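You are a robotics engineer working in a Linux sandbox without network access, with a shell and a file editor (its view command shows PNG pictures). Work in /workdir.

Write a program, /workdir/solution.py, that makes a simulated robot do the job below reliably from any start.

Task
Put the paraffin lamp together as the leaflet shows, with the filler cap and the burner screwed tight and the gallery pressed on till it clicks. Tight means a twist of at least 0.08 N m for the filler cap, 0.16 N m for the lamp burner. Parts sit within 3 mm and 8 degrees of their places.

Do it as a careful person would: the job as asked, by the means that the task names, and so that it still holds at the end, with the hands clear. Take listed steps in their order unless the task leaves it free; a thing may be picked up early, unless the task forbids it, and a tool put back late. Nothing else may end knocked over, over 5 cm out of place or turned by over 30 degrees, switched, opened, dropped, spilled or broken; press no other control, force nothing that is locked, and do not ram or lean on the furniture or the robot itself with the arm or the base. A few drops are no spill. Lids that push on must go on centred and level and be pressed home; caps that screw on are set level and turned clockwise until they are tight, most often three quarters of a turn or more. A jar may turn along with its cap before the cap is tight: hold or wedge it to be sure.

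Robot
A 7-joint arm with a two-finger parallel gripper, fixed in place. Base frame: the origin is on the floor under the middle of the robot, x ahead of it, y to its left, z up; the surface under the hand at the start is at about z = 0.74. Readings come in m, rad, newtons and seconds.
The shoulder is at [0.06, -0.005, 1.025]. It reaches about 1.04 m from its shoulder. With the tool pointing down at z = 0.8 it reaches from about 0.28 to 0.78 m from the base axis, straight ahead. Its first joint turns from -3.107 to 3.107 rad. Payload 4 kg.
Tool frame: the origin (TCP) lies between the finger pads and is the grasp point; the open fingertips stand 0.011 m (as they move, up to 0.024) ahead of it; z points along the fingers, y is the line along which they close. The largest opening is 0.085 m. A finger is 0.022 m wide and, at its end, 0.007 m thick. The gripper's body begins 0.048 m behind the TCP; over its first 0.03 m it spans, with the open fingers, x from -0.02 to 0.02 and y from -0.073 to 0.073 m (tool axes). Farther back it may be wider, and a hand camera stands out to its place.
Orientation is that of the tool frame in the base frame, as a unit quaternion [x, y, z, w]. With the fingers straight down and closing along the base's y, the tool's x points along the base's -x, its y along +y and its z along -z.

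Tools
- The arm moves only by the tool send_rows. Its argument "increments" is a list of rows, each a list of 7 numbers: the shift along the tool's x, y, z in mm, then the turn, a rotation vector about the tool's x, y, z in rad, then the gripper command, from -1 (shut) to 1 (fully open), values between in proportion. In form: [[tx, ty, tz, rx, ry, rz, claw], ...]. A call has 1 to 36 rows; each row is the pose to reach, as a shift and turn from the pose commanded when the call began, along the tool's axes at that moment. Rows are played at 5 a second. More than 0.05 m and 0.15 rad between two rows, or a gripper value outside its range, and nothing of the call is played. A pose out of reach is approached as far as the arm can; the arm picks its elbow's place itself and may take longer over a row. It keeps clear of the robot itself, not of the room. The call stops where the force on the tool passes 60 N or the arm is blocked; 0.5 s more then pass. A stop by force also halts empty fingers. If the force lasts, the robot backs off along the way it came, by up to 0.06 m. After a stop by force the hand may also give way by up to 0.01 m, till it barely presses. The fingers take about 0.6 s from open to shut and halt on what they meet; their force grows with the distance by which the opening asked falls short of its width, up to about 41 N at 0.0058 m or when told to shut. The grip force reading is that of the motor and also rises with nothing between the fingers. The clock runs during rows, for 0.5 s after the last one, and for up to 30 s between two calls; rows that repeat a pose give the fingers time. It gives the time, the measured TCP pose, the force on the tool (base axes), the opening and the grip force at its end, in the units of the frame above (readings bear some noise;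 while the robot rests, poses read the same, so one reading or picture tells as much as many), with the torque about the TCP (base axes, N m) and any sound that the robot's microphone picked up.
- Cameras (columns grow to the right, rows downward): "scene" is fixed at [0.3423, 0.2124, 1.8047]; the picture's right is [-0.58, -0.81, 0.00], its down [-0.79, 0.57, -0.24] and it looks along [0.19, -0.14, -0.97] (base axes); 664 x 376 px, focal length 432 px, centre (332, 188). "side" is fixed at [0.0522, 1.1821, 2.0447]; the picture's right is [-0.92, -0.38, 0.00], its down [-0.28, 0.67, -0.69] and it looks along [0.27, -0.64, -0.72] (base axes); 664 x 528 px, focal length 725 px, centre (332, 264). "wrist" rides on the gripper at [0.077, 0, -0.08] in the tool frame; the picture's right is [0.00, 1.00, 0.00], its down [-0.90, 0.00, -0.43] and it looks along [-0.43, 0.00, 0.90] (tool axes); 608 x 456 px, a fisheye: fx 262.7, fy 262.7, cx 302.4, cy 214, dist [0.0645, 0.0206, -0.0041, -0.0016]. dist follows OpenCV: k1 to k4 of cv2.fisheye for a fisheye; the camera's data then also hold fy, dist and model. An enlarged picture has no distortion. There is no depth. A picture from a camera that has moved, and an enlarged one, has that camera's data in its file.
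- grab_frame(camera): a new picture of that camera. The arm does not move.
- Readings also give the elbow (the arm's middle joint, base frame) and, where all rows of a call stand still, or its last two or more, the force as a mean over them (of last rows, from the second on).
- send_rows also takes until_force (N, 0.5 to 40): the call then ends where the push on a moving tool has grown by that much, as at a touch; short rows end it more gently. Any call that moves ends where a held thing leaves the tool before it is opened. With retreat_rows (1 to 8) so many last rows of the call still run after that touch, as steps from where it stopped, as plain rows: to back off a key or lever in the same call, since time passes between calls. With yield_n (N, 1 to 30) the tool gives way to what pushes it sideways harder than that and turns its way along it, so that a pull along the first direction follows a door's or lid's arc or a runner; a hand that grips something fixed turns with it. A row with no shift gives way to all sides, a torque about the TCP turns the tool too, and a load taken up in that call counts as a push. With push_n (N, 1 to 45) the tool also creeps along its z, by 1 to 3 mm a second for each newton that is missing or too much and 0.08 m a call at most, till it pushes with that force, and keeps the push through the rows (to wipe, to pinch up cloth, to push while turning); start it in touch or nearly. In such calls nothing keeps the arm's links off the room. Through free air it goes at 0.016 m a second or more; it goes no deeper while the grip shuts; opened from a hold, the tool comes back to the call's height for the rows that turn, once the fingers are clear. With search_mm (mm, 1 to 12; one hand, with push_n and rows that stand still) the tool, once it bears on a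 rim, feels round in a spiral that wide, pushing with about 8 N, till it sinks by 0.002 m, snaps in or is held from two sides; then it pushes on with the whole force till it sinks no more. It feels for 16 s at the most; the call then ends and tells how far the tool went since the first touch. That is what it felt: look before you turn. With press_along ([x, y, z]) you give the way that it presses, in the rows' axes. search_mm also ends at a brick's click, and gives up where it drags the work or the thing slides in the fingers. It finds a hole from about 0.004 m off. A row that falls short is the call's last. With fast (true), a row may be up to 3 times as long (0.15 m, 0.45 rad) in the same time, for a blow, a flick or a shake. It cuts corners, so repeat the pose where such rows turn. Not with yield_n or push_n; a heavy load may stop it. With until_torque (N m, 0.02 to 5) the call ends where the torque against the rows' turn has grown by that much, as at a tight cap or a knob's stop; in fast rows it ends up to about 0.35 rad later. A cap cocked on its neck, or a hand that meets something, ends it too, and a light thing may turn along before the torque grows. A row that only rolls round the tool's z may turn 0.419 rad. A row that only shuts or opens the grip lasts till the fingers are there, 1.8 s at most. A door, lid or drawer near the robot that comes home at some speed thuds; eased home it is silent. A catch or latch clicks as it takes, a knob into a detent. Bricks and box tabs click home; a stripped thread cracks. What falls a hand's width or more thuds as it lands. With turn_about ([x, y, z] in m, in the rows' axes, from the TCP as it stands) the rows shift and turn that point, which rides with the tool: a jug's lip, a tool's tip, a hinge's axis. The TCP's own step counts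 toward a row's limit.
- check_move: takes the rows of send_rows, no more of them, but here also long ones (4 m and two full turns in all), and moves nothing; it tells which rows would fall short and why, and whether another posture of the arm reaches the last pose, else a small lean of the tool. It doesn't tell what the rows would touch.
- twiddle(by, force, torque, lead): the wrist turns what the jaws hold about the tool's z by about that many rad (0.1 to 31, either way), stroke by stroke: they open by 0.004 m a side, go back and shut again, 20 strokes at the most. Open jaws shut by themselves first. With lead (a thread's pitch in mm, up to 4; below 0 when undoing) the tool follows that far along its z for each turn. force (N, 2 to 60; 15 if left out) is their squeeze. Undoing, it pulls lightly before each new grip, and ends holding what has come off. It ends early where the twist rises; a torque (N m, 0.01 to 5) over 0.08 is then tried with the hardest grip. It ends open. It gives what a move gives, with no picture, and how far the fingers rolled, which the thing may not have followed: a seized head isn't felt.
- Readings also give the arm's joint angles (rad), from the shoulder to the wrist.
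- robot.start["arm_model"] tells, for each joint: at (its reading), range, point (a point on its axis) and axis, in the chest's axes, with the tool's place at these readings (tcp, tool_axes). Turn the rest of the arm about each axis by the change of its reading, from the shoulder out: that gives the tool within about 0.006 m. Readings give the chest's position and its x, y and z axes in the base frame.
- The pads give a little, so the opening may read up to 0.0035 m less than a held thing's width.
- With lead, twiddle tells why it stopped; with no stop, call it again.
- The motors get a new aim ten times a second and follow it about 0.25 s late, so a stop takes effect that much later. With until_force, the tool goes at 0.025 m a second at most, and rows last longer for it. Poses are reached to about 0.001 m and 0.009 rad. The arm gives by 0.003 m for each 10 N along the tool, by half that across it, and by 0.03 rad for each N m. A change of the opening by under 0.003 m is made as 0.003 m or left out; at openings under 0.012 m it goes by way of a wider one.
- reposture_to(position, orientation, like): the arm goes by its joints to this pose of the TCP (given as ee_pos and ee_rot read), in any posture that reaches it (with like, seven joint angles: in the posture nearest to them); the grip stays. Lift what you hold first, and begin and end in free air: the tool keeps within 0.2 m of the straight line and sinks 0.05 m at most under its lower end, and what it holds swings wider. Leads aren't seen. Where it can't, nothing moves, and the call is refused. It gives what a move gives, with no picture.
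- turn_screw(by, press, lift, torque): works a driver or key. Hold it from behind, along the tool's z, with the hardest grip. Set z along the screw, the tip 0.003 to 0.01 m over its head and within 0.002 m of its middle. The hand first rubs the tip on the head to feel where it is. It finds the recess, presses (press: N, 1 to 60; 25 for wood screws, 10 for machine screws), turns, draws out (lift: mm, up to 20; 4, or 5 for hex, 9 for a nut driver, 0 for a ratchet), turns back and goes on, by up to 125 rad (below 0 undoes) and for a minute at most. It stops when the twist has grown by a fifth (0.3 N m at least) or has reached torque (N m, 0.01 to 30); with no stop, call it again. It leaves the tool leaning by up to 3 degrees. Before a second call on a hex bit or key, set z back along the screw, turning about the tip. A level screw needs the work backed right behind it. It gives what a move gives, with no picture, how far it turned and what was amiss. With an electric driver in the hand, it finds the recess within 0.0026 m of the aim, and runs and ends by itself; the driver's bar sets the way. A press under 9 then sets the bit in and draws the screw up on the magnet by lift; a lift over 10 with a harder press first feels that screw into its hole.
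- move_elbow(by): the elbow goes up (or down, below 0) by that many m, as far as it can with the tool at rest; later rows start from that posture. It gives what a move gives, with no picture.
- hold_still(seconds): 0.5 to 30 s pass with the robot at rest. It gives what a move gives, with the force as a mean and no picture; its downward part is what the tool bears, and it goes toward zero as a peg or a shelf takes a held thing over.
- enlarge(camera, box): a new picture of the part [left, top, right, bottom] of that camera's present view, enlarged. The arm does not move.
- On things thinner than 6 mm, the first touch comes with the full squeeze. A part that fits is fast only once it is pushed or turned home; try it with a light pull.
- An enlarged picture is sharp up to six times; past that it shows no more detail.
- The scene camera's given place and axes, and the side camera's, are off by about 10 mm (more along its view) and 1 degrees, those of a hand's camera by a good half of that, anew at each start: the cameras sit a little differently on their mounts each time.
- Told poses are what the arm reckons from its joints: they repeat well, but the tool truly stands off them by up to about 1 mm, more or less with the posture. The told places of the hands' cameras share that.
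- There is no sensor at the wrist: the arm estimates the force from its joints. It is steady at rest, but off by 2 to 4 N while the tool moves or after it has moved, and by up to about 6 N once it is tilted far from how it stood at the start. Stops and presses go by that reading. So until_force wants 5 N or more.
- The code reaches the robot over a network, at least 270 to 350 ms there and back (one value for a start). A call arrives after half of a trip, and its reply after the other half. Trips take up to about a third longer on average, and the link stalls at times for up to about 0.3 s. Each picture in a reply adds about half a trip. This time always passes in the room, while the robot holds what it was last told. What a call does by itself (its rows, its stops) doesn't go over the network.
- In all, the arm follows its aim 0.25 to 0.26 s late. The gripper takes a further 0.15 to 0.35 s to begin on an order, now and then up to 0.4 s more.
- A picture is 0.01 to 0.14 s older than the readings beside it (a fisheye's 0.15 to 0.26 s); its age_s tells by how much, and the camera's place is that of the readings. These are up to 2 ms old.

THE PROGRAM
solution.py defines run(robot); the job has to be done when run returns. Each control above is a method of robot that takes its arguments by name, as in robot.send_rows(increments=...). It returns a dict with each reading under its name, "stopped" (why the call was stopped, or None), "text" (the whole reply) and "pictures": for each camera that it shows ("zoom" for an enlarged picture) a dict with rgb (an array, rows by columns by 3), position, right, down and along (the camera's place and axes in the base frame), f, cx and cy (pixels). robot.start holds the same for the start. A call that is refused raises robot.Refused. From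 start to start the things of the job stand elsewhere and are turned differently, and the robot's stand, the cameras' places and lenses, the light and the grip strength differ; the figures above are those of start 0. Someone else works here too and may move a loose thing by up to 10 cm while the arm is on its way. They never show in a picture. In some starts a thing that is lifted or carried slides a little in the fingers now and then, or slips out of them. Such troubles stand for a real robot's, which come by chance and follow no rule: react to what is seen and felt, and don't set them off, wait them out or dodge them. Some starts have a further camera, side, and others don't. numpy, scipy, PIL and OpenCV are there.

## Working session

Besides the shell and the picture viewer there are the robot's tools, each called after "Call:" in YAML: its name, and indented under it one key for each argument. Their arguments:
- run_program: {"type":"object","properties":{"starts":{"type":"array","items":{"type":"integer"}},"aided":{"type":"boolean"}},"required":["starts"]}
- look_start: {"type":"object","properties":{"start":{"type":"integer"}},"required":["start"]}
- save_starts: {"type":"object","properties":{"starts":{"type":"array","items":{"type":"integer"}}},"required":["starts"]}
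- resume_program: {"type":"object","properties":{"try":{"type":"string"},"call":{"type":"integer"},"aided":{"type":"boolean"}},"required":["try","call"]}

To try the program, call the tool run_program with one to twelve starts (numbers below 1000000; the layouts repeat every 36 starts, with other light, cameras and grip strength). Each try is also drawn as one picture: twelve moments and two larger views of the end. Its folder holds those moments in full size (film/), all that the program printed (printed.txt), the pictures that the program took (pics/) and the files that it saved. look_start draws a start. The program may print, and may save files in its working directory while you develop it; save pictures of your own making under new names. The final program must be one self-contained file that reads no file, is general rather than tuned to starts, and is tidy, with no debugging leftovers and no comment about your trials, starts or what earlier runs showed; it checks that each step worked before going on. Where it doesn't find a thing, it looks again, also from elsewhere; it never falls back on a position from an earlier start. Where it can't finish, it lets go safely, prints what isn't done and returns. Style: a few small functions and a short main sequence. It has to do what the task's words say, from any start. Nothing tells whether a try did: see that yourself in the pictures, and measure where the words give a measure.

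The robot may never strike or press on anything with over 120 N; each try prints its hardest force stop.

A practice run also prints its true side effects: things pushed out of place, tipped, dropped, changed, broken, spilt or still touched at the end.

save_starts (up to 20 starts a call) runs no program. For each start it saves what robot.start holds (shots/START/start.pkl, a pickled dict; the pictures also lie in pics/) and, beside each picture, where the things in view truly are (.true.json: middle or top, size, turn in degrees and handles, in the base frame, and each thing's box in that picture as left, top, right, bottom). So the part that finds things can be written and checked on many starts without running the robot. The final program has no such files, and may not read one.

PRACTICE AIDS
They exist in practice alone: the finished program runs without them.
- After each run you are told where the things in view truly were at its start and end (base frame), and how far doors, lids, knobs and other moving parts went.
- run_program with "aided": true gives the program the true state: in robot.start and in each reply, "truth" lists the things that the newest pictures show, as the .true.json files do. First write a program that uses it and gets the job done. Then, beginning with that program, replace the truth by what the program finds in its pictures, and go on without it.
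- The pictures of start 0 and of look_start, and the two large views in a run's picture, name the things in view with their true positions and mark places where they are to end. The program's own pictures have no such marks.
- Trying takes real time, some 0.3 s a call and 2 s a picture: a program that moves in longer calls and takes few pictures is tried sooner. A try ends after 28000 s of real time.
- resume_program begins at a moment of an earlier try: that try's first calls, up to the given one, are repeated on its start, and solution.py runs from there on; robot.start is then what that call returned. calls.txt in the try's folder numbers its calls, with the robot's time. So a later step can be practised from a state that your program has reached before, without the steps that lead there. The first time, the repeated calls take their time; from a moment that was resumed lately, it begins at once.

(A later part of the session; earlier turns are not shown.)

```bash
cd /workdir && ls runs/081_start1021 && head -30 runs/081_start1021/log.txt | cut -c1-220; sed -n 420,810p solution.py
```

```text
001_survey_.pkl
001_survey_.png
002_survey_.pkl
002_survey_.png
003_survey_.pkl
003_survey_.png
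004_survey_.pkl
004_survey_.png
005_survey_.pkl
005_survey_.png
006_survey_.pkl
006_survey_.png
007_survey_.pkl
007_survey_.png
008_survey_.pkl
008_survey_.png
009_survey_.pkl
009_survey_.png
010_survey_.pkl
010_survey_.png
011_survey_.pkl
011_survey_.png
012_survey_.pkl
012_survey_.png
013_survey_.pkl
013_survey_.png
014_survey_.pkl
014_survey_.png
015_calibrate_fount.pkl
015_calibrate_fount.png
016_calibrate_fount.pkl
016_calibrate_fount.png
017_calibrate_fount.pkl
017_calibrate_fount.png
018_calibrate_fount.pkl
018_calibrate_fount.png
019_calibrate_fount.pkl
019_calibrate_fount.png
020_calibrate_fount.pkl
020_calibrate_fount.png
021_calibrate_fount.pkl
021_calibrate_fount.png
022_survey_.pkl
022_survey_.png
023_survey_.pkl
023_survey_.png
024_survey_.pkl
024_survey_.png
025_survey_.pkl
025_survey_.png
026_survey_.pkl
026_survey_.png
027_survey_.pkl
027_survey_.png
028_survey_.pkl
028_survey_.png
029_survey_.pkl
029_survey_.png
030_survey_.pkl
030_survey_.png
031_survey_.pkl
031_survey_.png
032_survey_.pkl
032_survey_.png
033_survey_.pkl
033_survey_.png
034_survey_.pkl
034_survey_.png
035_survey_.pkl
035_survey_.png
036_search_filler_cap.pkl
036_search_filler_cap.png
037_pick_filler_cap.pkl
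037_pick_filler_cap.png
038_grip_filler_cap.pkl
038_grip_filler_cap.png
039_grip_filler_cap.pkl
039_grip_filler_cap.png
040_check_hold_filler_cap.pkl
040_check_hold_filler_cap.png
041_find_lamp_fount.pkl
041_find_lamp_fount.png
042_check_hold_filler_cap.pkl
042_check_hold_filler_cap.png
043_sits_filler_cap.pkl
043_sits_filler_cap.png
044_sits_filler_cap.pkl
044_sits_filler_cap.png
045_survey_.pkl
045_survey_.png
046_survey_.pkl
046_survey_.png
047_survey_.pkl
047_survey_.png
048_survey_.pkl
048_survey_.png
049_survey_.pkl
049_survey_.png
050_survey_.pkl
050_survey_.png
051_survey_.pkl
051_survey_.png
052_survey_.pkl
052_survey_.png
053_survey_.pkl
053_survey_.png
054_survey_.pkl
054_survey_.png
055_survey_.pkl
055_survey_.png
056_survey_.pkl
056_survey_.png
057_survey_.pkl
057_survey_.png
058_survey_.pkl
058_survey_.png
059_search_wick_sleeve.pkl
059_search_wick_sleeve.png
060_pick_wick_sleeve.pkl
060_pick_wick_sleeve.png
061_grip_wick_sleeve.pkl
061_grip_wick_sleeve.png
062_grip_wick_sleeve.pkl
062_grip_wick_sleeve.png
063_check_hold_wick_sleeve.pkl
063_check_hold_wick_sleeve.png
064_find_lamp_fount.pkl
064_find_lamp_fount.png
065_check_hold_wick_sleeve.pkl
065_check_hold_wick_sleeve.png
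066_sits_wick_sleeve.pkl
066_sits_wick_sleeve.png
067_survey_.pkl
067_survey_.png
068_survey_.pkl
068_survey_.png
069_survey_.pkl
069_survey_.png
070_survey_.pkl
070_survey_.png
071_survey_.pkl
071_survey_.png
072_survey_.pkl
072_survey_.png
073_survey_.pkl
073_survey_.png
074_survey_.pkl
074_survey_.png
075_survey_.pkl
075_survey_.png
076_survey_.pkl
076_survey_.png
077_survey_.pkl
077_survey_.png
078_survey_.pkl
078_survey_.png
079_survey_.pkl
079_survey_.png
080_survey_.pkl
080_survey_.png
081_search_lamp_burner.pkl
081_search_lamp_burner.png
082_pick_lamp_burner.pkl
082_pick_lamp_burner.png
083_grip_lamp_burner.pkl
083_grip_lamp_burner.png
084_grip_lamp_burner.pkl
084_grip_lamp_burner.png
085_check_hold_lamp_burner.pkl
085_check_hold_lamp_burner.png
086_find_lamp_fount.pkl
086_find_lamp_fount.png
087_check_hold_lamp_burner.pkl
087_check_hold_lamp_burner.png
088_sits_lamp_burner.pkl
088_sits_lamp_burner.png
089_sits_lamp_burner.pkl
089_sits_lamp_burner.png
090_survey_.pkl
090_survey_.png
091_survey_.pkl
091_survey_.png
092_survey_.pkl
092_survey_.png
093_survey_.pkl
093_survey_.png
094_survey_.pkl
094_survey_.png
095_survey_.pkl
095_survey_.png
096_survey_.pkl
096_survey_.png
097_survey_.pkl
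097_survey_.png
098_survey_.pkl
098_survey_.png
099_survey_.pkl
099_survey_.png
100_survey_.pkl
100_survey_.png
101_survey_.pkl
101_survey_.png
102_survey_.pkl
102_survey_.png
103_survey_.pkl
103_survey_.png
104_search_flame_spreader.pkl
104_search_flame_spreader.png
105_pick_flame_spreader.pkl
105_pick_flame_spreader.png
106_grip_flame_spreader.pkl
106_grip_flame_spreader.png
107_grip_flame_spreader.pkl
107_grip_flame_spreader.png
108_check_hold_flame_spreader.pkl
108_check_hold_flame_spreader.png
109_find_lamp_fount.pkl
109_find_lamp_fount.png
110_check_hold_flame_spreader.pkl
110_check_hold_flame_spreader.png
111_sits_flame_spreader.pkl
111_sits_flame_spreader.png
112_survey_.pkl
112_survey_.png
113_survey_.pkl
113_survey_.png
114_survey_.pkl
114_survey_.png
115_survey_.pkl
115_survey_.png
116_survey_.pkl
116_survey_.png
117_survey_.pkl
117_survey_.png
118_survey_.pkl
118_survey_.png
119_survey_.pkl
119_survey_.png
120_survey_.pkl
120_survey_.png
121_survey_.pkl
121_survey_.png
122_survey_.pkl
122_survey_.png
123_survey_.pkl
123_survey_.png
124_survey_.pkl
124_survey_.png
125_survey_.pkl
125_survey_.png
126_search_shade_ring.pkl
126_search_shade_ring.png
127_pick_shade_ring.pkl
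127_pick_shade_ring.png
128_grip_shade_ring.pkl
128_grip_shade_ring.png
129_grip_shade_ring.pkl
129_grip_shade_ring.png
130_check_hold_shade_ring.pkl
130_check_hold_shade_ring.png
131_find_lamp_fount.pkl
131_find_lamp_fount.png
132_check_hold_shade_ring.pkl
132_check_hold_shade_ring.png
133_sits_shade_ring.pkl
133_sits_shade_ring.png
134_survey_.pkl
134_survey_.png
135_survey_.pkl
135_survey_.png
136_survey_.pkl
136_survey_.png
137_survey_.pkl
137_survey_.png
138_survey_.pkl
138_survey_.png
139_survey_.pkl
139_survey_.png
140_survey_.pkl
140_survey_.png
141_survey_.pkl
141_survey_.png
142_survey_.pkl
142_survey_.png
143_survey_.pkl
143_survey_.png
144_survey_.pkl
144_survey_.png
145_survey_.pkl
145_survey_.png
146_survey_.pkl
146_survey_.png
147_survey_.pkl
147_survey_.png
148_search_chimney_gallery.pkl
148_search_chimney_gallery.png
149_pick_chimney_gallery.pkl
149_pick_chimney_gallery.png
150_grip_chimney_gallery.pkl
150_grip_chimney_gallery.png
151_grip_chimney_gallery.pkl
151_grip_chimney_gallery.png
152_check_hold_chimney_gallery.pkl
152_check_hold_chimney_gallery.png
153_find_lamp_fount.pkl
153_find_lamp_fount.png
154_check_hold_chimney_gallery.pkl
154_check_hold_chimney_gallery.png
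155_sits_chimney_gallery.pkl
155_sits_chimney_gallery.png
156_sits_chimney_gallery.pkl
156_sits_chimney_gallery.png
157_survey_.pkl
157_survey_.png
158_survey_.pkl
158_survey_.png
159_survey_.pkl
159_survey_.png
160_survey_.pkl
160_survey_.png
161_survey_.pkl
161_survey_.png
162_survey_.pkl
162_survey_.png
163_survey_.pkl
163_survey_.png
164_survey_.pkl
164_survey_.png
165_survey_.pkl
165_survey_.png
166_survey_.pkl
166_survey_.png
167_survey_.pkl
167_survey_.png
168_survey_.pkl
168_survey_.png
169_survey_.pkl
169_survey_.png
170_survey_.pkl
170_survey_.png
171_search_glass_chimney.pkl
171_search_glass_chimney.png
172_pick_glass_chimney.pkl
172_pick_glass_chimney.png
173_grip_glass_chimney.pkl
173_grip_glass_chimney.png
174_grip_glass_chimney.pkl
174_grip_glass_chimney.png
175_check_hold_glass_chimney.pkl
175_check_hold_glass_chimney.png
176_find_lamp_fount.pkl
176_find_lamp_fount.png
177_check_hold_glass_chimney.pkl
177_check_hold_glass_chimney.png
178_sits_glass_chimney.pkl
178_sits_glass_chimney.png
179_survey_.pkl
179_survey_.png
180_survey_.pkl
180_survey_.png
181_survey_.pkl
181_survey_.png
182_survey_.pkl
182_survey_.png
183_survey_.pkl
183_survey_.png
184_survey_.pkl
184_survey_.png
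185_survey_.pkl
185_survey_.png
186_survey_.pkl
186_survey_.png
187_survey_.pkl
187_survey_.png
188_survey_.pkl
188_survey_.png
189_survey_.pkl
189_survey_.png
190_survey_.pkl
190_survey_.png
191_survey_.pkl
191_survey_.png
192_survey_.pkl
192_survey_.png
193_search_white_lamp_shade.pkl
193_search_white_lamp_shade.png
194_pick_white_lamp_shade.pkl
194_pick_white_lamp_shade.png
195_grip_white_lamp_shade.pkl
195_grip_white_lamp_shade.png
196_grip_white_lamp_shade.pkl
196_grip_white_lamp_shade.png
197_check_hold_white_lamp_shade.pkl
197_check_hold_white_lamp_shade.png
198_find_lamp_fount.pkl
198_find_lamp_fount.png
199_check_hold_white_lamp_shade.pkl
199_check_hold_white_lamp_shade.png
200_sits_white_lamp_shade.pkl
200_sits_white_lamp_shade.png
201_survey_.pkl
201_survey_.png
202_survey_.pkl
202_survey_.png
203_survey_.pkl
203_survey_.png
204_survey_.pkl
204_survey_.png
205_survey_.pkl
205_survey_.png
206_survey_.pkl
206_survey_.png
207_survey_.pkl
207_survey_.png
208_survey_.pkl
208_survey_.png
209_survey_.pkl
209_survey_.png
210_survey_.pkl
210_survey_.png
211_survey_.pkl
211_survey_.png
212_survey_.pkl
212_survey_.png
213_survey_.pkl
213_survey_.png
214_survey_.pkl
214_survey_.png
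215_search_smoke_cap.pkl
215_search_smoke_cap.png
216_pick_smoke_cap.pkl
216_pick_smoke_cap.png
217_grip_smoke_cap.pkl
217_grip_smoke_cap.png
218_grip_smoke_cap.pkl
218_grip_smoke_cap.png
219_survey_.pkl
219_survey_.png
220_survey_.pkl
220_survey_.png
221_survey_.pkl
221_survey_.png
222_survey_.pkl
222_survey_.png
223_survey_.pkl
223_survey_.png
224_survey_.pkl
224_survey_.png
225_survey_.pkl
225_survey_.png
226_survey_.pkl
226_survey_.png
227_survey_.pkl
227_survey_.png
228_survey_.pkl
228_survey_.png
229_survey_.pkl
229_survey_.png
230_survey_.pkl
230_survey_.png
231_survey_.pkl
231_survey_.png
232_survey_.pkl
232_survey_.png
233_search_smoke_cap.pkl
233_search_smoke_cap.png
234_pick_smoke_cap.pkl
234_pick_smoke_cap.png
235_grip_smoke_cap.pkl
235_grip_smoke_cap.png
236_grip_smoke_cap.pkl
236_grip_smoke_cap.png
237_survey_.pkl
237_survey_.png
238_survey_.pkl
238_survey_.png
239_survey_.pkl
239_survey_.png
240_survey_.pkl
240_survey_.png
241_survey_.pkl
241_survey_.png
242_survey_.pkl
242_survey_.png
243_survey_.pkl
243_survey_.png
244_survey_.pkl
244_survey_.png
245_survey_.pkl
245_survey_.png
246_survey_.pkl
246_survey_.png
247_survey_.pkl
247_survey_.png
248_survey_.pkl
248_survey_.png
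249_survey_.pkl
249_survey_.png
250_survey_.pkl
250_survey_.png
251_search_smoke_cap.pkl
251_search_smoke_cap.png
252_pick_smoke_cap.pkl
252_pick_smoke_cap.png
253_grip_smoke_cap.pkl
253_grip_smoke_cap.png
254_grip_smoke_cap.pkl
254_grip_smoke_cap.png
255_survey_.pkl
255_survey_.png
256_survey_.pkl
256_survey_.png
257_survey_.pkl
257_survey_.png
258_survey_.pkl
258_survey_.png
259_survey_.pkl
259_survey_.png
260_survey_.pkl
260_survey_.png
261_survey_.pkl
261_survey_.png
262_survey_.pkl
262_survey_.png
263_survey_.pkl
263_survey_.png
264_survey_.pkl
264_survey_.png
265_survey_.pkl
265_survey_.png
266_survey_.pkl
266_survey_.png
267_survey_.pkl
267_survey_.png
268_survey_.pkl
268_survey_.png
269_search_smoke_cap.pkl
269_search_smoke_cap.png
270_pick_smoke_cap.pkl
270_pick_smoke_cap.png
271_grip_smoke_cap.pkl
271_grip_smoke_cap.png
272_grip_smoke_cap.pkl
272_grip_smoke_cap.png
273_survey_.pkl
273_survey_.png
274_survey_.pkl
274_survey_.png
275_survey_.pkl
275_survey_.png
276_survey_.pkl
276_survey_.png
277_survey_.pkl
277_survey_.png
278_survey_.pkl
278_survey_.png
279_survey_.pkl
279_survey_.png
280_survey_.pkl
280_survey_.png
281_survey_.pkl
281_survey_.png
282_survey_.pkl
282_survey_.png
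283_survey_.pkl
283_survey_.png
284_survey_.pkl
284_survey_.png
285_survey_.pkl
285_survey_.png
286_survey_.pkl
286_survey_.png
287_search_smoke_cap.pkl
287_search_smoke_cap.png
288_pick_smoke_cap.pkl
288_pick_smoke_cap.png
289_grip_smoke_cap.pkl
289_grip_smoke_cap.png
290_grip_smoke_cap.pkl
290_grip_smoke_cap.png
291_survey_.pkl
291_survey_.png
292_survey_.pkl
292_survey_.png
293_survey_.pkl
293_survey_.png
294_survey_.pkl
294_survey_.png
295_survey_.pkl
295_survey_.png
296_survey_.pkl
296_survey_.png
297_survey_.pkl
297_survey_.png
298_survey_.pkl
298_survey_.png
299_survey_.pkl
299_survey_.png
300_survey_.pkl
300_survey_.png
301_survey_.pkl
301_survey_.png
302_survey_.pkl
302_survey_.png
303_survey_.pkl
303_survey_.png
304_survey_.pkl
304_survey_.png
305_search_smoke_cap.pkl
305_search_smoke_cap.png
306_pick_smoke_cap.pkl
306_pick_smoke_cap.png
307_grip_smoke_cap.pkl
307_grip_smoke_cap.png
308_grip_smoke_cap.pkl
308_grip_smoke_cap.png
309_survey_.pkl
309_survey_.png
310_survey_.pkl
310_survey_.png
311_survey_.pkl
311_survey_.png
312_survey_.pkl
312_survey_.png
313_survey_.pkl
313_survey_.png
314_survey_.pkl
314_survey_.png
315_survey_.pkl
315_survey_.png
316_survey_.pkl
316_survey_.png
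317_survey_.pkl
317_survey_.png
318_survey_.pkl
318_survey_.png
319_survey_.pkl
319_survey_.png
320_survey_.pkl
320_survey_.png
321_survey_.pkl
321_survey_.png
322_survey_.pkl
322_survey_.png
323_search_smoke_cap.pkl
323_search_smoke_cap.png
324_pick_smoke_cap.pkl
324_pick_smoke_cap.png
325_grip_smoke_cap.pkl
325_grip_smoke_cap.png
326_grip_smoke_cap.pkl
326_grip_smoke_cap.png
327_survey_.pkl
327_survey_.png
328_survey_.pkl
328_survey_.png
329_survey_.pkl
329_survey_.png
330_survey_.pkl
330_survey_.png
331_survey_.pkl
331_survey_.png
332_survey_.pkl
332_survey_.png
333_survey_.pkl
333_survey_.png
334_survey_.pkl
334_survey_.png
335_survey_.pkl
335_survey_.png
336_survey_.pkl
336_survey_.png
337_survey_.pkl
337_survey_.png
338_survey_.pkl
338_survey_.png
339_survey_.pkl
339_survey_.png
340_survey_.pkl
340_survey_.png
341_search_smoke_cap.pkl
341_search_smoke_cap.png
342_pick_smoke_cap.pkl
342_pick_smoke_cap.png
343_grip_smoke_cap.pkl
343_grip_smoke_cap.png
344_grip_smoke_cap.pkl
344_grip_smoke_cap.png
calls.txt
film
film.png
log.txt
pics
printed.txt
solution.py
   move [ 486.  -242.9 1140. ] [-3.14 -0.  ] err [-0.7 -0.2  0.1] rot [-4. -2. -2.] F [0.9, 0.4, 0.0] q [-0.16  0.47  0.69  1.02 -0.29  1.74 -2.4 ] w 85.3  
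   move [ 330.72 -252.21 1080.  ] [-0.75  0.1 ] err [-1.62  0.51 -0.3 ] rot [-4.24 -1.58 -0.7 ] F [0.7, 1.2, 0.9] q [-1.    0.07 -0.27  1.68  0.02  1.28 -0.02] w 85.3  
   move [ 418.5   -91.54 1080.  ] [-0.25  0.1 ] err [ 0.3   0.14 -1.  ] rot [-5.44 -0.14 -3.19] F [1.3, -0.4, 0.7] q [-0.77  0.1  -0.58  1.67  0.07  1.29 -0.07] w 85.3  
   move [ 418.5    91.54 1080.  ] [0.25 0.1 ] err [ 0.1  -1.04 -0.6 ] rot [-4.42  0.64 -3.24] F [0.4, -0.7, 0.3] q [-0.45  0.13 -0.78  1.66  0.1   1.29 -0.1 ] w 85.3  
   move [ 330.72  252.21 1080.  ] [0.75 0.1 ] err [ 0.18 -0.41 -0.7 ] rot [-6.37 -1.35 -4.14] F [1.0, 0.0, -0.4] q [-0.14  0.17 -1.03  1.66  0.17  1.3  -0.18] w 85.3  
   move [ 408.35  358.68 1080.  ] [0.8  0.25] err [ 0.65 -0.48 -1.2 ] rot [-4.12  6.55  1.28] F [0.1, -1.9, -1.6] q [ 0.18  0.42 -0.94  1.43  0.41  1.23 -0.33] w 85.3  
   move [ 520.53  194.71 1080.  ] [0.4  0.25] err [-0.63  1.09 -1.  ] rot [ 2.96 -0.89 -2.14] F [-0.4, -0.8, -1.5] q [-0.18  0.39 -0.86  1.44  0.36  1.2  -0.3 ] w 85.3  
   move [ 560.    0. 1080.] [0.   0.25] err [-0.6  0.6 -0.3] rot [ 6.2  -0.69 -1.24] F [0.4, 0.7, -0.9] q [-0.51  0.35 -0.73  1.44  0.29  1.19 -0.24] w 85.3  
   move [ 520.53 -194.71 1080.  ] [-0.4   0.25] err [ 0.77  1.01 -0.9 ] rot [-4.36  3.44  3.75] F [0.0, -0.5, -0.4] q [-0.81  0.33 -0.59  1.44  0.23  1.18 -0.18] w 85.3  
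   move [ 408.35 -358.68 1080.  ] [-0.8   0.25] err [-0.15 -0.22  0.1 ] rot [2.21 3.32 3.34] F [0.7, 0.3, -1.1] q [-1.12  0.31 -0.44  1.44  0.16  1.18 -0.13] w 85.3  
   move [ 588.75 -427.58 1080.  ] [-0.68  0.55] err [-0.55 -0.02 -0.4 ] rot [-0.84  0.11 -0.52] F [1.1, -0.2, -0.9] q [-0.92  0.55 -0.42  1.2   0.33  0.9  -0.2 ] w 85.3  
< truncated lines 707-819 >
....fitted:
                self.loose[part] = spot(views, part, self.lamp[2], taken + self.misses[part][-3:])
                taken.append((self.loose[part].foot, part.radius + 0.011))

    def search(self, part):
        """Look for a lost part, and make sure of it from up there: the leaflet shows look-alikes."""
        self.arm.jaws(opening(part))
        views = self.survey()
        self.spot_parts(views)
        guess = self.loose[part]
        self.travel(*facing(views, guess)[0].pose)
        score = match([self.arm.look([guess], 0.01)], [guess], (5, 5, 3, 0, 0), self.built())[1]
        if score < SURE:
            self.misses[part].append((self.loose.pop(part).foot, 0.01))
        return score >= SURE

    def calibrate(self, fount, tolerance):
        """Look at the fount from all round to learn its place and how the camera sits on the hand."""
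        arm, yaw, top = self.arm, azimuth(fount.foot), fount.foot + UP * 0.19
        out, side = heading(yaw), heading(yaw + np.pi / 2)
        poses = [(top + UP * 0.06 - 0.04 * out, 0, 0), (top, 1.9, 0), (top, 0, 0), (top, -1.9, 0), (top - 0.077 * out + 0.05 * side, 0, 0), (top - 0.077 * out - 0.05 * side, 0, 0), (top - 0.05 * out, 0, 0.7)]
        views, sightings = [], []
        for p, turn, lean in poses:
            self.travel(p, yaw + turn, lean)
            views.append(arm.look([fount], 0.03))
            rough = match(views[-1:], [fount], (40, 40, 24, 0, 0), step=2)[0]
            found, score = match(views[-1:], [rough], (3, 3, 6, 0, 0))
            if score < SURE:
                self.misses[FOUNT].append((fount.foot, 0.01))
                return False
            sightings.append(found)
        fount = reconcile(views, sightings)[1]
        trim, fount, misfit = reconcile(views, [match([view], [fount], (3, 3, 6, 0, 0))[0] for view in views])
        if misfit > tolerance:
            return False
        arm.trim, self.lamp = trim, fount.foot
        return self.find_filler(views[0])

    def find_filler(self, view):
        spots = self.lamp + 0.048 * np.array([heading(a) for a in np.arange(0, 2 * np.pi, 0.12)])
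        neck, score = max((match([view], [Body(NECK, p)], (3, 3, 0, 0, 0), self.carried()) for p in spots), key=lambda f: f[1])
        self.filler = neck.foot - self.lamp
        return score > SURE

    def find_all(self):
        """Views that disagree once may mean a moved fount; if they go on, it is the arm's own error."""
        for tolerance in (2, 4, 6, 8):
            views = self.survey()
            if self.calibrate(spot(views, FOUNT, TABLE, self.misses[FOUNT]), tolerance * MM):
                self.spot_parts(views)
                return True
        return False

    def find_lamp(self):
        """Measure the lamp's place anew; if it isn't there, search the table for it."""
        view = self.arm.look(self.built(), 0.01)
        fount, score = match([view], self.built(), (10, 10, 0, 0, 0), self.carried())
        if score < SURE:
            widest = self.home(SHADE if SHADE in self.fitted else FOUNT)
            self.lamp = level(spot(self.survey(), widest.part, widest.foot[2], []).foot, self.lamp[2])
            return False
        self.lamp = fount.foot
        return bool(self.fitted) or self.find_filler(view)

    def sits(self, want, slack):
        """Look, from up to three sides, whether a part stands upright where it is wanted."""
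        arm, part, views = self.arm, want.part, []
        for side in (0, 0.035, -0.07):
            if side:
                self.travel(arm.aim[0] + side * heading(arm.yaw + np.pi / 2) + UP * 0.02, arm.yaw, arm.lean)
            views.append(arm.look([want], 0.012))
            body, score = match(views, [want], (5, 5, 7, 0.1, 0.1), self.built())
            self.loose[part] = Body(part, body.top - UP * part.height) if score > SURE else None
            off = body.foot - want.foot
            if score > SURE and np.hypot(*off[:2]) < slack and abs(off[2]) < 2.5 * MM and body.axes[2, 2] > np.cos(0.07):
                return True
        return False

    # ------------------------------------------------------------ handling parts

    def pose_for(self, body, turns=TURNS):
        """The yaw and lean for taking a part, so that it can still be held upright over the lamp."""
        part = body.part
        above = Body(part, level(self.home(part).foot, self.top() + part.depth + 0.015))
        out = azimuth(above.foot)
        leans = [lean for lean in np.arange(part.lean, 1.15, 0.1) if overreach(grasp_point(above, out, lean), out, lean) < 0.01]
        hopeful = [turn for turn in turns if sum(abs(turn - bad) < 0.7 for bad in self.bad_turns[part]) < 2]
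        return choose_pose(body, leans or [1.1], self.others(part), hopeful or turns)

    def pick(self, part):
        """Look at a loose part from above and take it, the shade ring between its spokes."""
        guess, aside = self.loose.pop(part), 0
        yaw, lean = self.pose_for(guess)
        over = guess.top + UP * 0.16 - tool_axes(yaw, lean) @ LENS
        self.travel(within_reach(level(over, max(over[2], self.lamp[2] + 0.18)), yaw, lean), yaw, lean)
        view = self.arm.look([guess], 0.015)
        body, score = match([view], [guess], (14, 14, 3, 0, 0), self.built())
        if score < SURE:
            self.misses[part].append((guess.foot, 0.01))
            return False
        if part is RING:
            spoke = find_spoke(view, body)
            yaw, lean = self.pose_for(body, (spoke - azimuth(body.foot)) % (np.pi / 3) + np.arange(-2, 2) * np.pi / 3)
            aside = 0.004 * np.cos(3 * (yaw - spoke)) * heading(yaw)
        return self.grip(body, view, yaw, lean, aside)

    def grip(self, body, first_view, yaw, lean, aside):
        """Close in on a part by two more looks, grip it and lift it clear of what it stood on."""
        arm, part = self.arm, body.part
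        arm.jaws(opening(part))
        hover = grasp_point(body, yaw, lean) + aside + UP * (part.depth + 0.015)
        arm.move(within_reach(level(hover, arm.aim[0][2]), yaw, lean), yaw, lean)
        arm.approach(hover)
        view = arm.look([body], 0.008)
        foot = match([first_view, view], [body], (4, 4, 6, 0, 0), self.built())[0].foot
        body, score = match([view], [Body(part, level(foot, max(foot[2], self.lamp[2])))], (3, 3, 0, 0, 0), self.built())
        if score > LIKELY:
            arm.approach(grasp_point(body, yaw, lean) + aside)
            body, score = match([arm.look([body], 0.005)], [body], (3, 3, 0, 0, 0), self.built())
        if score > LIKELY and arm.p[2] < grasp_point(body, yaw, lean)[2] + 0.003:
            arm.jaws(0)
        if abs(arm.width + MM - part.width) > 3 * MM:
            self.bad_turns[part].append(yaw - azimuth(body.foot))
            return False
        self.loose[part] = body
        self.gripped = self.held = Body(part, body.foot - arm.p, tool_axes(yaw, 0) * [1, -1, -1]).moved(np.zeros(3), arm.R.T)
        self.held.foot[1] = 0  # the jaws centre what they grip
        arm.move(arm.aim[0] + UP * 0.035, step=GENTLE if apart(body.foot, self.lamp) < FOUNT.radius else BRISK)
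        return self.holds()

    def holds(self):
        """Whether the part is still between the fingers; if not, it has to be looked for again."""
        if self.arm.width < self.held.part.width - 5 * MM:
            del self.loose[self.held.part]
            self.held = None
        return bool(self.held)

    def match_hold(self, view, holds):
        """The best match for the held part, starting from each of these poses in the tool's frame."""
        guesses, reach = [hold.moved(view.p, view.R) for hold in holds], (4, 0.1, self.held.part.depth / MM, 0.1, 10)
        return max((match([view], [guess], reach, self.built(), step=1.1, play=(5, 5, 40, 10, 10)) for guess in guesses), key=lambda f: f[1])

    def check_hold(self):
        """Measure how the part sits in the fingers now; false if it has slipped out or doesn't show."""
        arm = self.arm
        view = arm.look(self.carried(), 0.011)
        if not self.holds():
            return False
        body, score = self.match_hold(view, {self.gripped, self.held})
        if score < PLAIN:
            body, score = self.match_hold(view, [self.held, *slips(self.gripped)])
        if score > LIKELY:
            self.held = body.moved(-arm.p).moved(np.zeros(3), arm.R.T)
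        return score > LIKELY

    def holding_pose(self, foot, yaw):
        """The hand's pose that stands the held part upright on `foot`."""
        lean = np.arctan2(self.held.axes[0, 2], -self.held.axes[2, 2])
        return foot - tool_axes(yaw, lean) @ self.held.foot, yaw, lean

    def pose_over(self, foot, yaw):
        """The same, but high enough to pass over the lamp."""
        p, yaw, lean = self.holding_pose(foot, yaw)
        return level(p, self.top() + self.hang(lean) + 0.012), yaw, lean

    def lower(self, foot):
        """Feel the held part down onto `foot`; false if something stops it higher up."""
        arm, yaw, slack = self.arm, self.arm.yaw, (3 if self.held.part.torque else 5) * MM
        if arm.move(*self.holding_pose(foot + UP * 0.003, yaw), step=GENTLE, until_force=7):
            arm.move(*self.holding_pose(foot - UP * 0.003, yaw), step=0.0006, until_force=6)
        self.check_hold()
        return not self.held or self.carried()[0].foot[2] < foot[2] + slack

    def let_go(self, part):
        if self.held:
            self.loose[part], self.held = self.carried()[0], None
        self.arm.jaws(opening(part))
        self.arm.rise(self.arm.p[2] + (0.08 if part is SHADE else part.depth + 0.02))

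    def put_back(self):
        """Set what is held down where it was taken from."""
        if self.held:
            place = self.loose[self.held.part]
            yaw = choose_pose(place, [max(0, self.arm.lean)], self.others(place.part))[0]
            self.travel(*self.holding_pose(place.foot + UP * 0.04, yaw))
            self.lower(place.foot)
            self.let_go(place.part)

    def seat_for(self, part):
        """Where the part's foot has to go; the smoke cap meets the chimney's own top halfway."""
        foot = self.home(part, part.loose).foot
        if part is SMOKE:
            glass = self.home(CHIMNEY)
            glass, score = match([self.arm.look([glass], 0.005)], [glass], (4, 4, 0, 0.1, 0.1), [self.home(SHADE), *self.carried()])
            if score > LIKELY:
                return level((glass.top + foot) / 2, foot[2])
        return foot

    def insert(self, part):
        """Carry the held part to the lamp and set it in its place, a little aside if it catches."""
        for nudge in ((0, 0), (0, 0), (1.2, 0), (-1.2, 0), (0, 1.2), (0, -1.2)):
            goal = self.home(part, part.loose)
            yaw = choose_pose(goal, [max(0, self.arm.lean)], self.others(part))[0] if part is CAP else azimuth(goal.foot)
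            back = 0 if part is SHADE else part.radius + 0.04
            self.travel(*self.pose_over(goal.foot - back * heading(yaw), yaw))
            if self.check_hold() and self.find_lamp():
                seat = self.seat_for(part)
                foot = seat + np.r_[nudge, 0] * MM
                above = self.pose_over(foot, yaw)
                self.arm.move(*above)
                if self.lower(foot):
                    self.let_go(part)
                    return self.sits(Body(part, seat), 3 * MM)
                self.arm.move(*above, step=GENTLE)
            if not self.held:
                break
        return False

    def screw(self, part):
        """Turn the part down its thread and tighten it; false if the thread never took."""
        arm, body = self.arm, self.loose[part]
        yaw, swing = azimuth(body.foot), 1.0
        if part is CAP:
            yaw, swing = yaw + (azimuth(body.foot, self.lamp) - yaw + np.pi / 2) % np.pi - np.pi / 2, 0.7
        p = grasp_point(Body(part, level(body.foot, self.home(part, part.loose).foot[2])), yaw, 0)
        self.travel(p + UP * 0.02, yaw + swing, 0)
        sunk, stops = 0, 0
        while stops < 3 and sunk < part.loose + 1.5 * PITCH * MM:
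            arm.move(p - UP * min(sunk, part.loose), yaw + swing, 0)
            sunk += max(0.1, arm.twiddle(2 * swing)) / (2 * np.pi) * PITCH * MM
            if arm.stopped:
                stops += 3 if sunk > part.loose else 1
        if stops:
            arm.move(p - UP * min(sunk, part.loose), yaw + swing / 2, 0)
            arm.jaws(0)
            # Pressing down keeps the fount from turning along. A weak grip creeps, so it has to roll farther.
            rolls = np.arange(-0.12, 18.5 / np.clip(arm.squeeze, 23, 40), 0.03).clip(0).tolist()
            arm.stroke([(0, roll) for roll in rolls], push_n=12, until_torque=4 * part.torque)
        arm.jaws(opening(part))
        arm.rise(arm.p[2] + part.depth + 0.02)
        return stops > 0

    def press(self, part):
        """Push the part's rim with both fingertips till it clicks; the arm's give sets the force."""
        arm = self.arm
        for depth in (21, 24, 27):
            touch = self.loose[part].top + UP * fingertip(0.04)
            self.travel(touch + UP * 0.02, azimuth(touch), 0)
            arm.jaws(0.04)
            arm.approach(touch + UP * 0.002)
            reply = arm.stroke([(depth * share, 0) for share in (0.25, 0.5, 0.75, 1, 1, 1, 0.5, 0)])
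            arm.rise(touch[2] + 0.02)
            arm.jaws(opening(part))
            if "snap" in reply["text"]:
                return True
            if not self.sits(self.home(part, part.loose), 4 * MM):
                break
        return False

    def fit(self, part):
        """Put one part in its place, finding and picking it anew if it was lost on the way."""
        for _ in range(8):
            if (self.loose.get(part) or self.search(part)) and self.pick(part) and self.insert(part):
                if not part.loose:
                    return True
                if self.screw(part) if part.torque else self.press(part):
                    return self.sits(self.home(part), 6 * MM)
            self.put_back()
        return False

    def assemble(self):
        for part in PARTS:
            if not self.fit(part):
                return
            self.fitted.append(part)
            del self.loose[part]

    def withdraw(self):
        self.put_back()
        self.arm.jaws(OPEN)
        self.arm.rise(self.headroom(0) + 0.02)
        self.arm.move(self.arm.p - 0.08 * heading(azimuth(self.arm.p)) + UP * 0.03)


def run(robot):
    job = Job(robot)
    try:
        job.arm.unfold()
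        if job.find_all():
            job.assemble()
    except robot.Refused as refusal:
        print("The robot refused a move:", refusal)
    with suppress(robot.Refused):
        job.withdraw()
    missing = [part.name for part in PARTS if part not in job.fitted]
    print("Not done: " + ", ".join(missing) if missing else "The lamp is assembled.")
```

```bash
cd /workdir && grep -n -i -E 'calib|fount|trim' runs/081_start1021/log.txt | head -14 | cut -c1-200; ls shots 2>/dev/null | head -5; grep -c DBG solution.py; sed -n 420,500p solution.py
```

```text
16:  spot fount [677.73 -60.28 739.  ] [1.58 0.89 0.79 0.88]
31:trim [  2.07  -0.7   -3.44  -3.99   7.29  12.77 680.31 -57.21 740.14] res 0.19 | true [0.68, -0.057, 0.804] foot 0.74 yaw -112.0 tilt 0
0
1
10
11
12
0
    def twiddle(self, angle):
        """One clockwise stroke on a thread; gives the angle that the fingers rolled."""
        reply = self.read(self.robot.twiddle(by=angle, force=20, torque=0.16, lead=PITCH))
        self.claw = min(1, 2 * self.width / OPEN - 1)
        return reply["fingers rolled"]

    def unfold(self):
        """Go up, and by the joints into the posture with the elbow high and the camera facing out."""
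        self.rise(1.14)
        for yaw in (-0.6, 0, 0.6):
            p, R = level(SHOULDER, 1.14) + 0.45 * heading(yaw), Rotation.from_matrix(tool_axes(yaw, 0.2))
            with suppress(self.robot.Refused):
                self.read(self.robot.reposture_to(position=p.tolist(), orientation=R.as_quat().tolist(), like=[yaw, 0.7, 0, 1.3, 0, 0.9, 0]))
                return

    def look(self, bodies=(), margin=0.0):
        """Settle and take a wrist picture, enlarged round `bodies` if any are given."""
        self.read(self.robot.hold_still(seconds=0.5), self.aim)
        if bodies:
            whole = View(self.robot.start["pictures"]["wrist"], self)
            pixels = whole.pixels(np.concatenate([body.hull(margin) for body in bodies]))
            middle = np.clip((pixels.min(0) + pixels.max(0)) / 2, 20, whole.size - 20)
            half = np.clip(np.ptp(pixels, axis=0).max() / 2 + 6, 38, 220)
            box = np.r_[np.maximum(middle - half, 0), np.minimum(middle + half, whole.size)]
            reply = self.robot.enlarge(camera="wrist", box=box.tolist())
        else:
            reply = self.robot.grab_frame(camera="wrist")
        picture = reply["pictures"]["zoom" if bodies else "wrist"]
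        return View(picture, self)


# ---------------------------------------------------------------- the job

class Job:
    """What is known of the table: the lamp, the parts fitted, those still loose and the one held."""

    def __init__(self, robot):
        self.arm = Arm(robot)
        self.lamp, self.filler = UP * TABLE, np.zeros(3)
        self.fitted, self.loose = [], {}
        self.gripped = self.held = None  # in the tool's frame: as it was taken, and as it was last seen
        self.misses = {part: [] for part in [FOUNT, *PARTS]}
        self.bad_turns = {part: [] for part in PARTS}
        self.survey_shifts = cycle((0, 0.15, -0.15))

    def home(self, part, rise=0.0):
        return Body(part, self.lamp + (self.filler if part is CAP else 0) + UP * (part.seat + rise))

    def built(self):
        return [self.home(part) for part in [FOUNT, *self.fitted]]

    def top(self):
        return max(body.top[2] for body in self.built())

    def others(self, part):
        return self.built() + [body for body in self.loose.values() if body and body.part is not part]

    def carried(self):
        return [self.held.moved(self.arm.p, self.arm.R)] if self.held else []

    def hang(self, lean):
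        """How far the hand reaches below the TCP on its way to this lean, should its load slide all the way."""
        lows = [self.gripped.part.depth - (tool_axes(0, a) @ self.gripped.foot)[2] for a in (lean, self.arm.lean) if self.held]
        return max([0.03, *lows])

    def headroom(self, lean):
        """The height at which the hand passes over the lamp and the loose parts."""
        return max(self.top(), self.lamp[2] + 0.145) + self.hang(lean) + 0.012

    def travel(self, p, yaw, lean):
        """Go up, across above everything, and down."""
        arm, z = self.arm, max(self.headroom(lean), p[2])
        arm.rise(z)
        arm.move(within_reach(level(p, z), yaw, lean), yaw, lean)
        if p[2] < z - 0.002 and not arm.stopped:
            arm.approach(p)

    # ------------------------------------------------------------ finding things

    def survey(self):
        """Take pictures of the whole table, each time from somewhat other places."""
```

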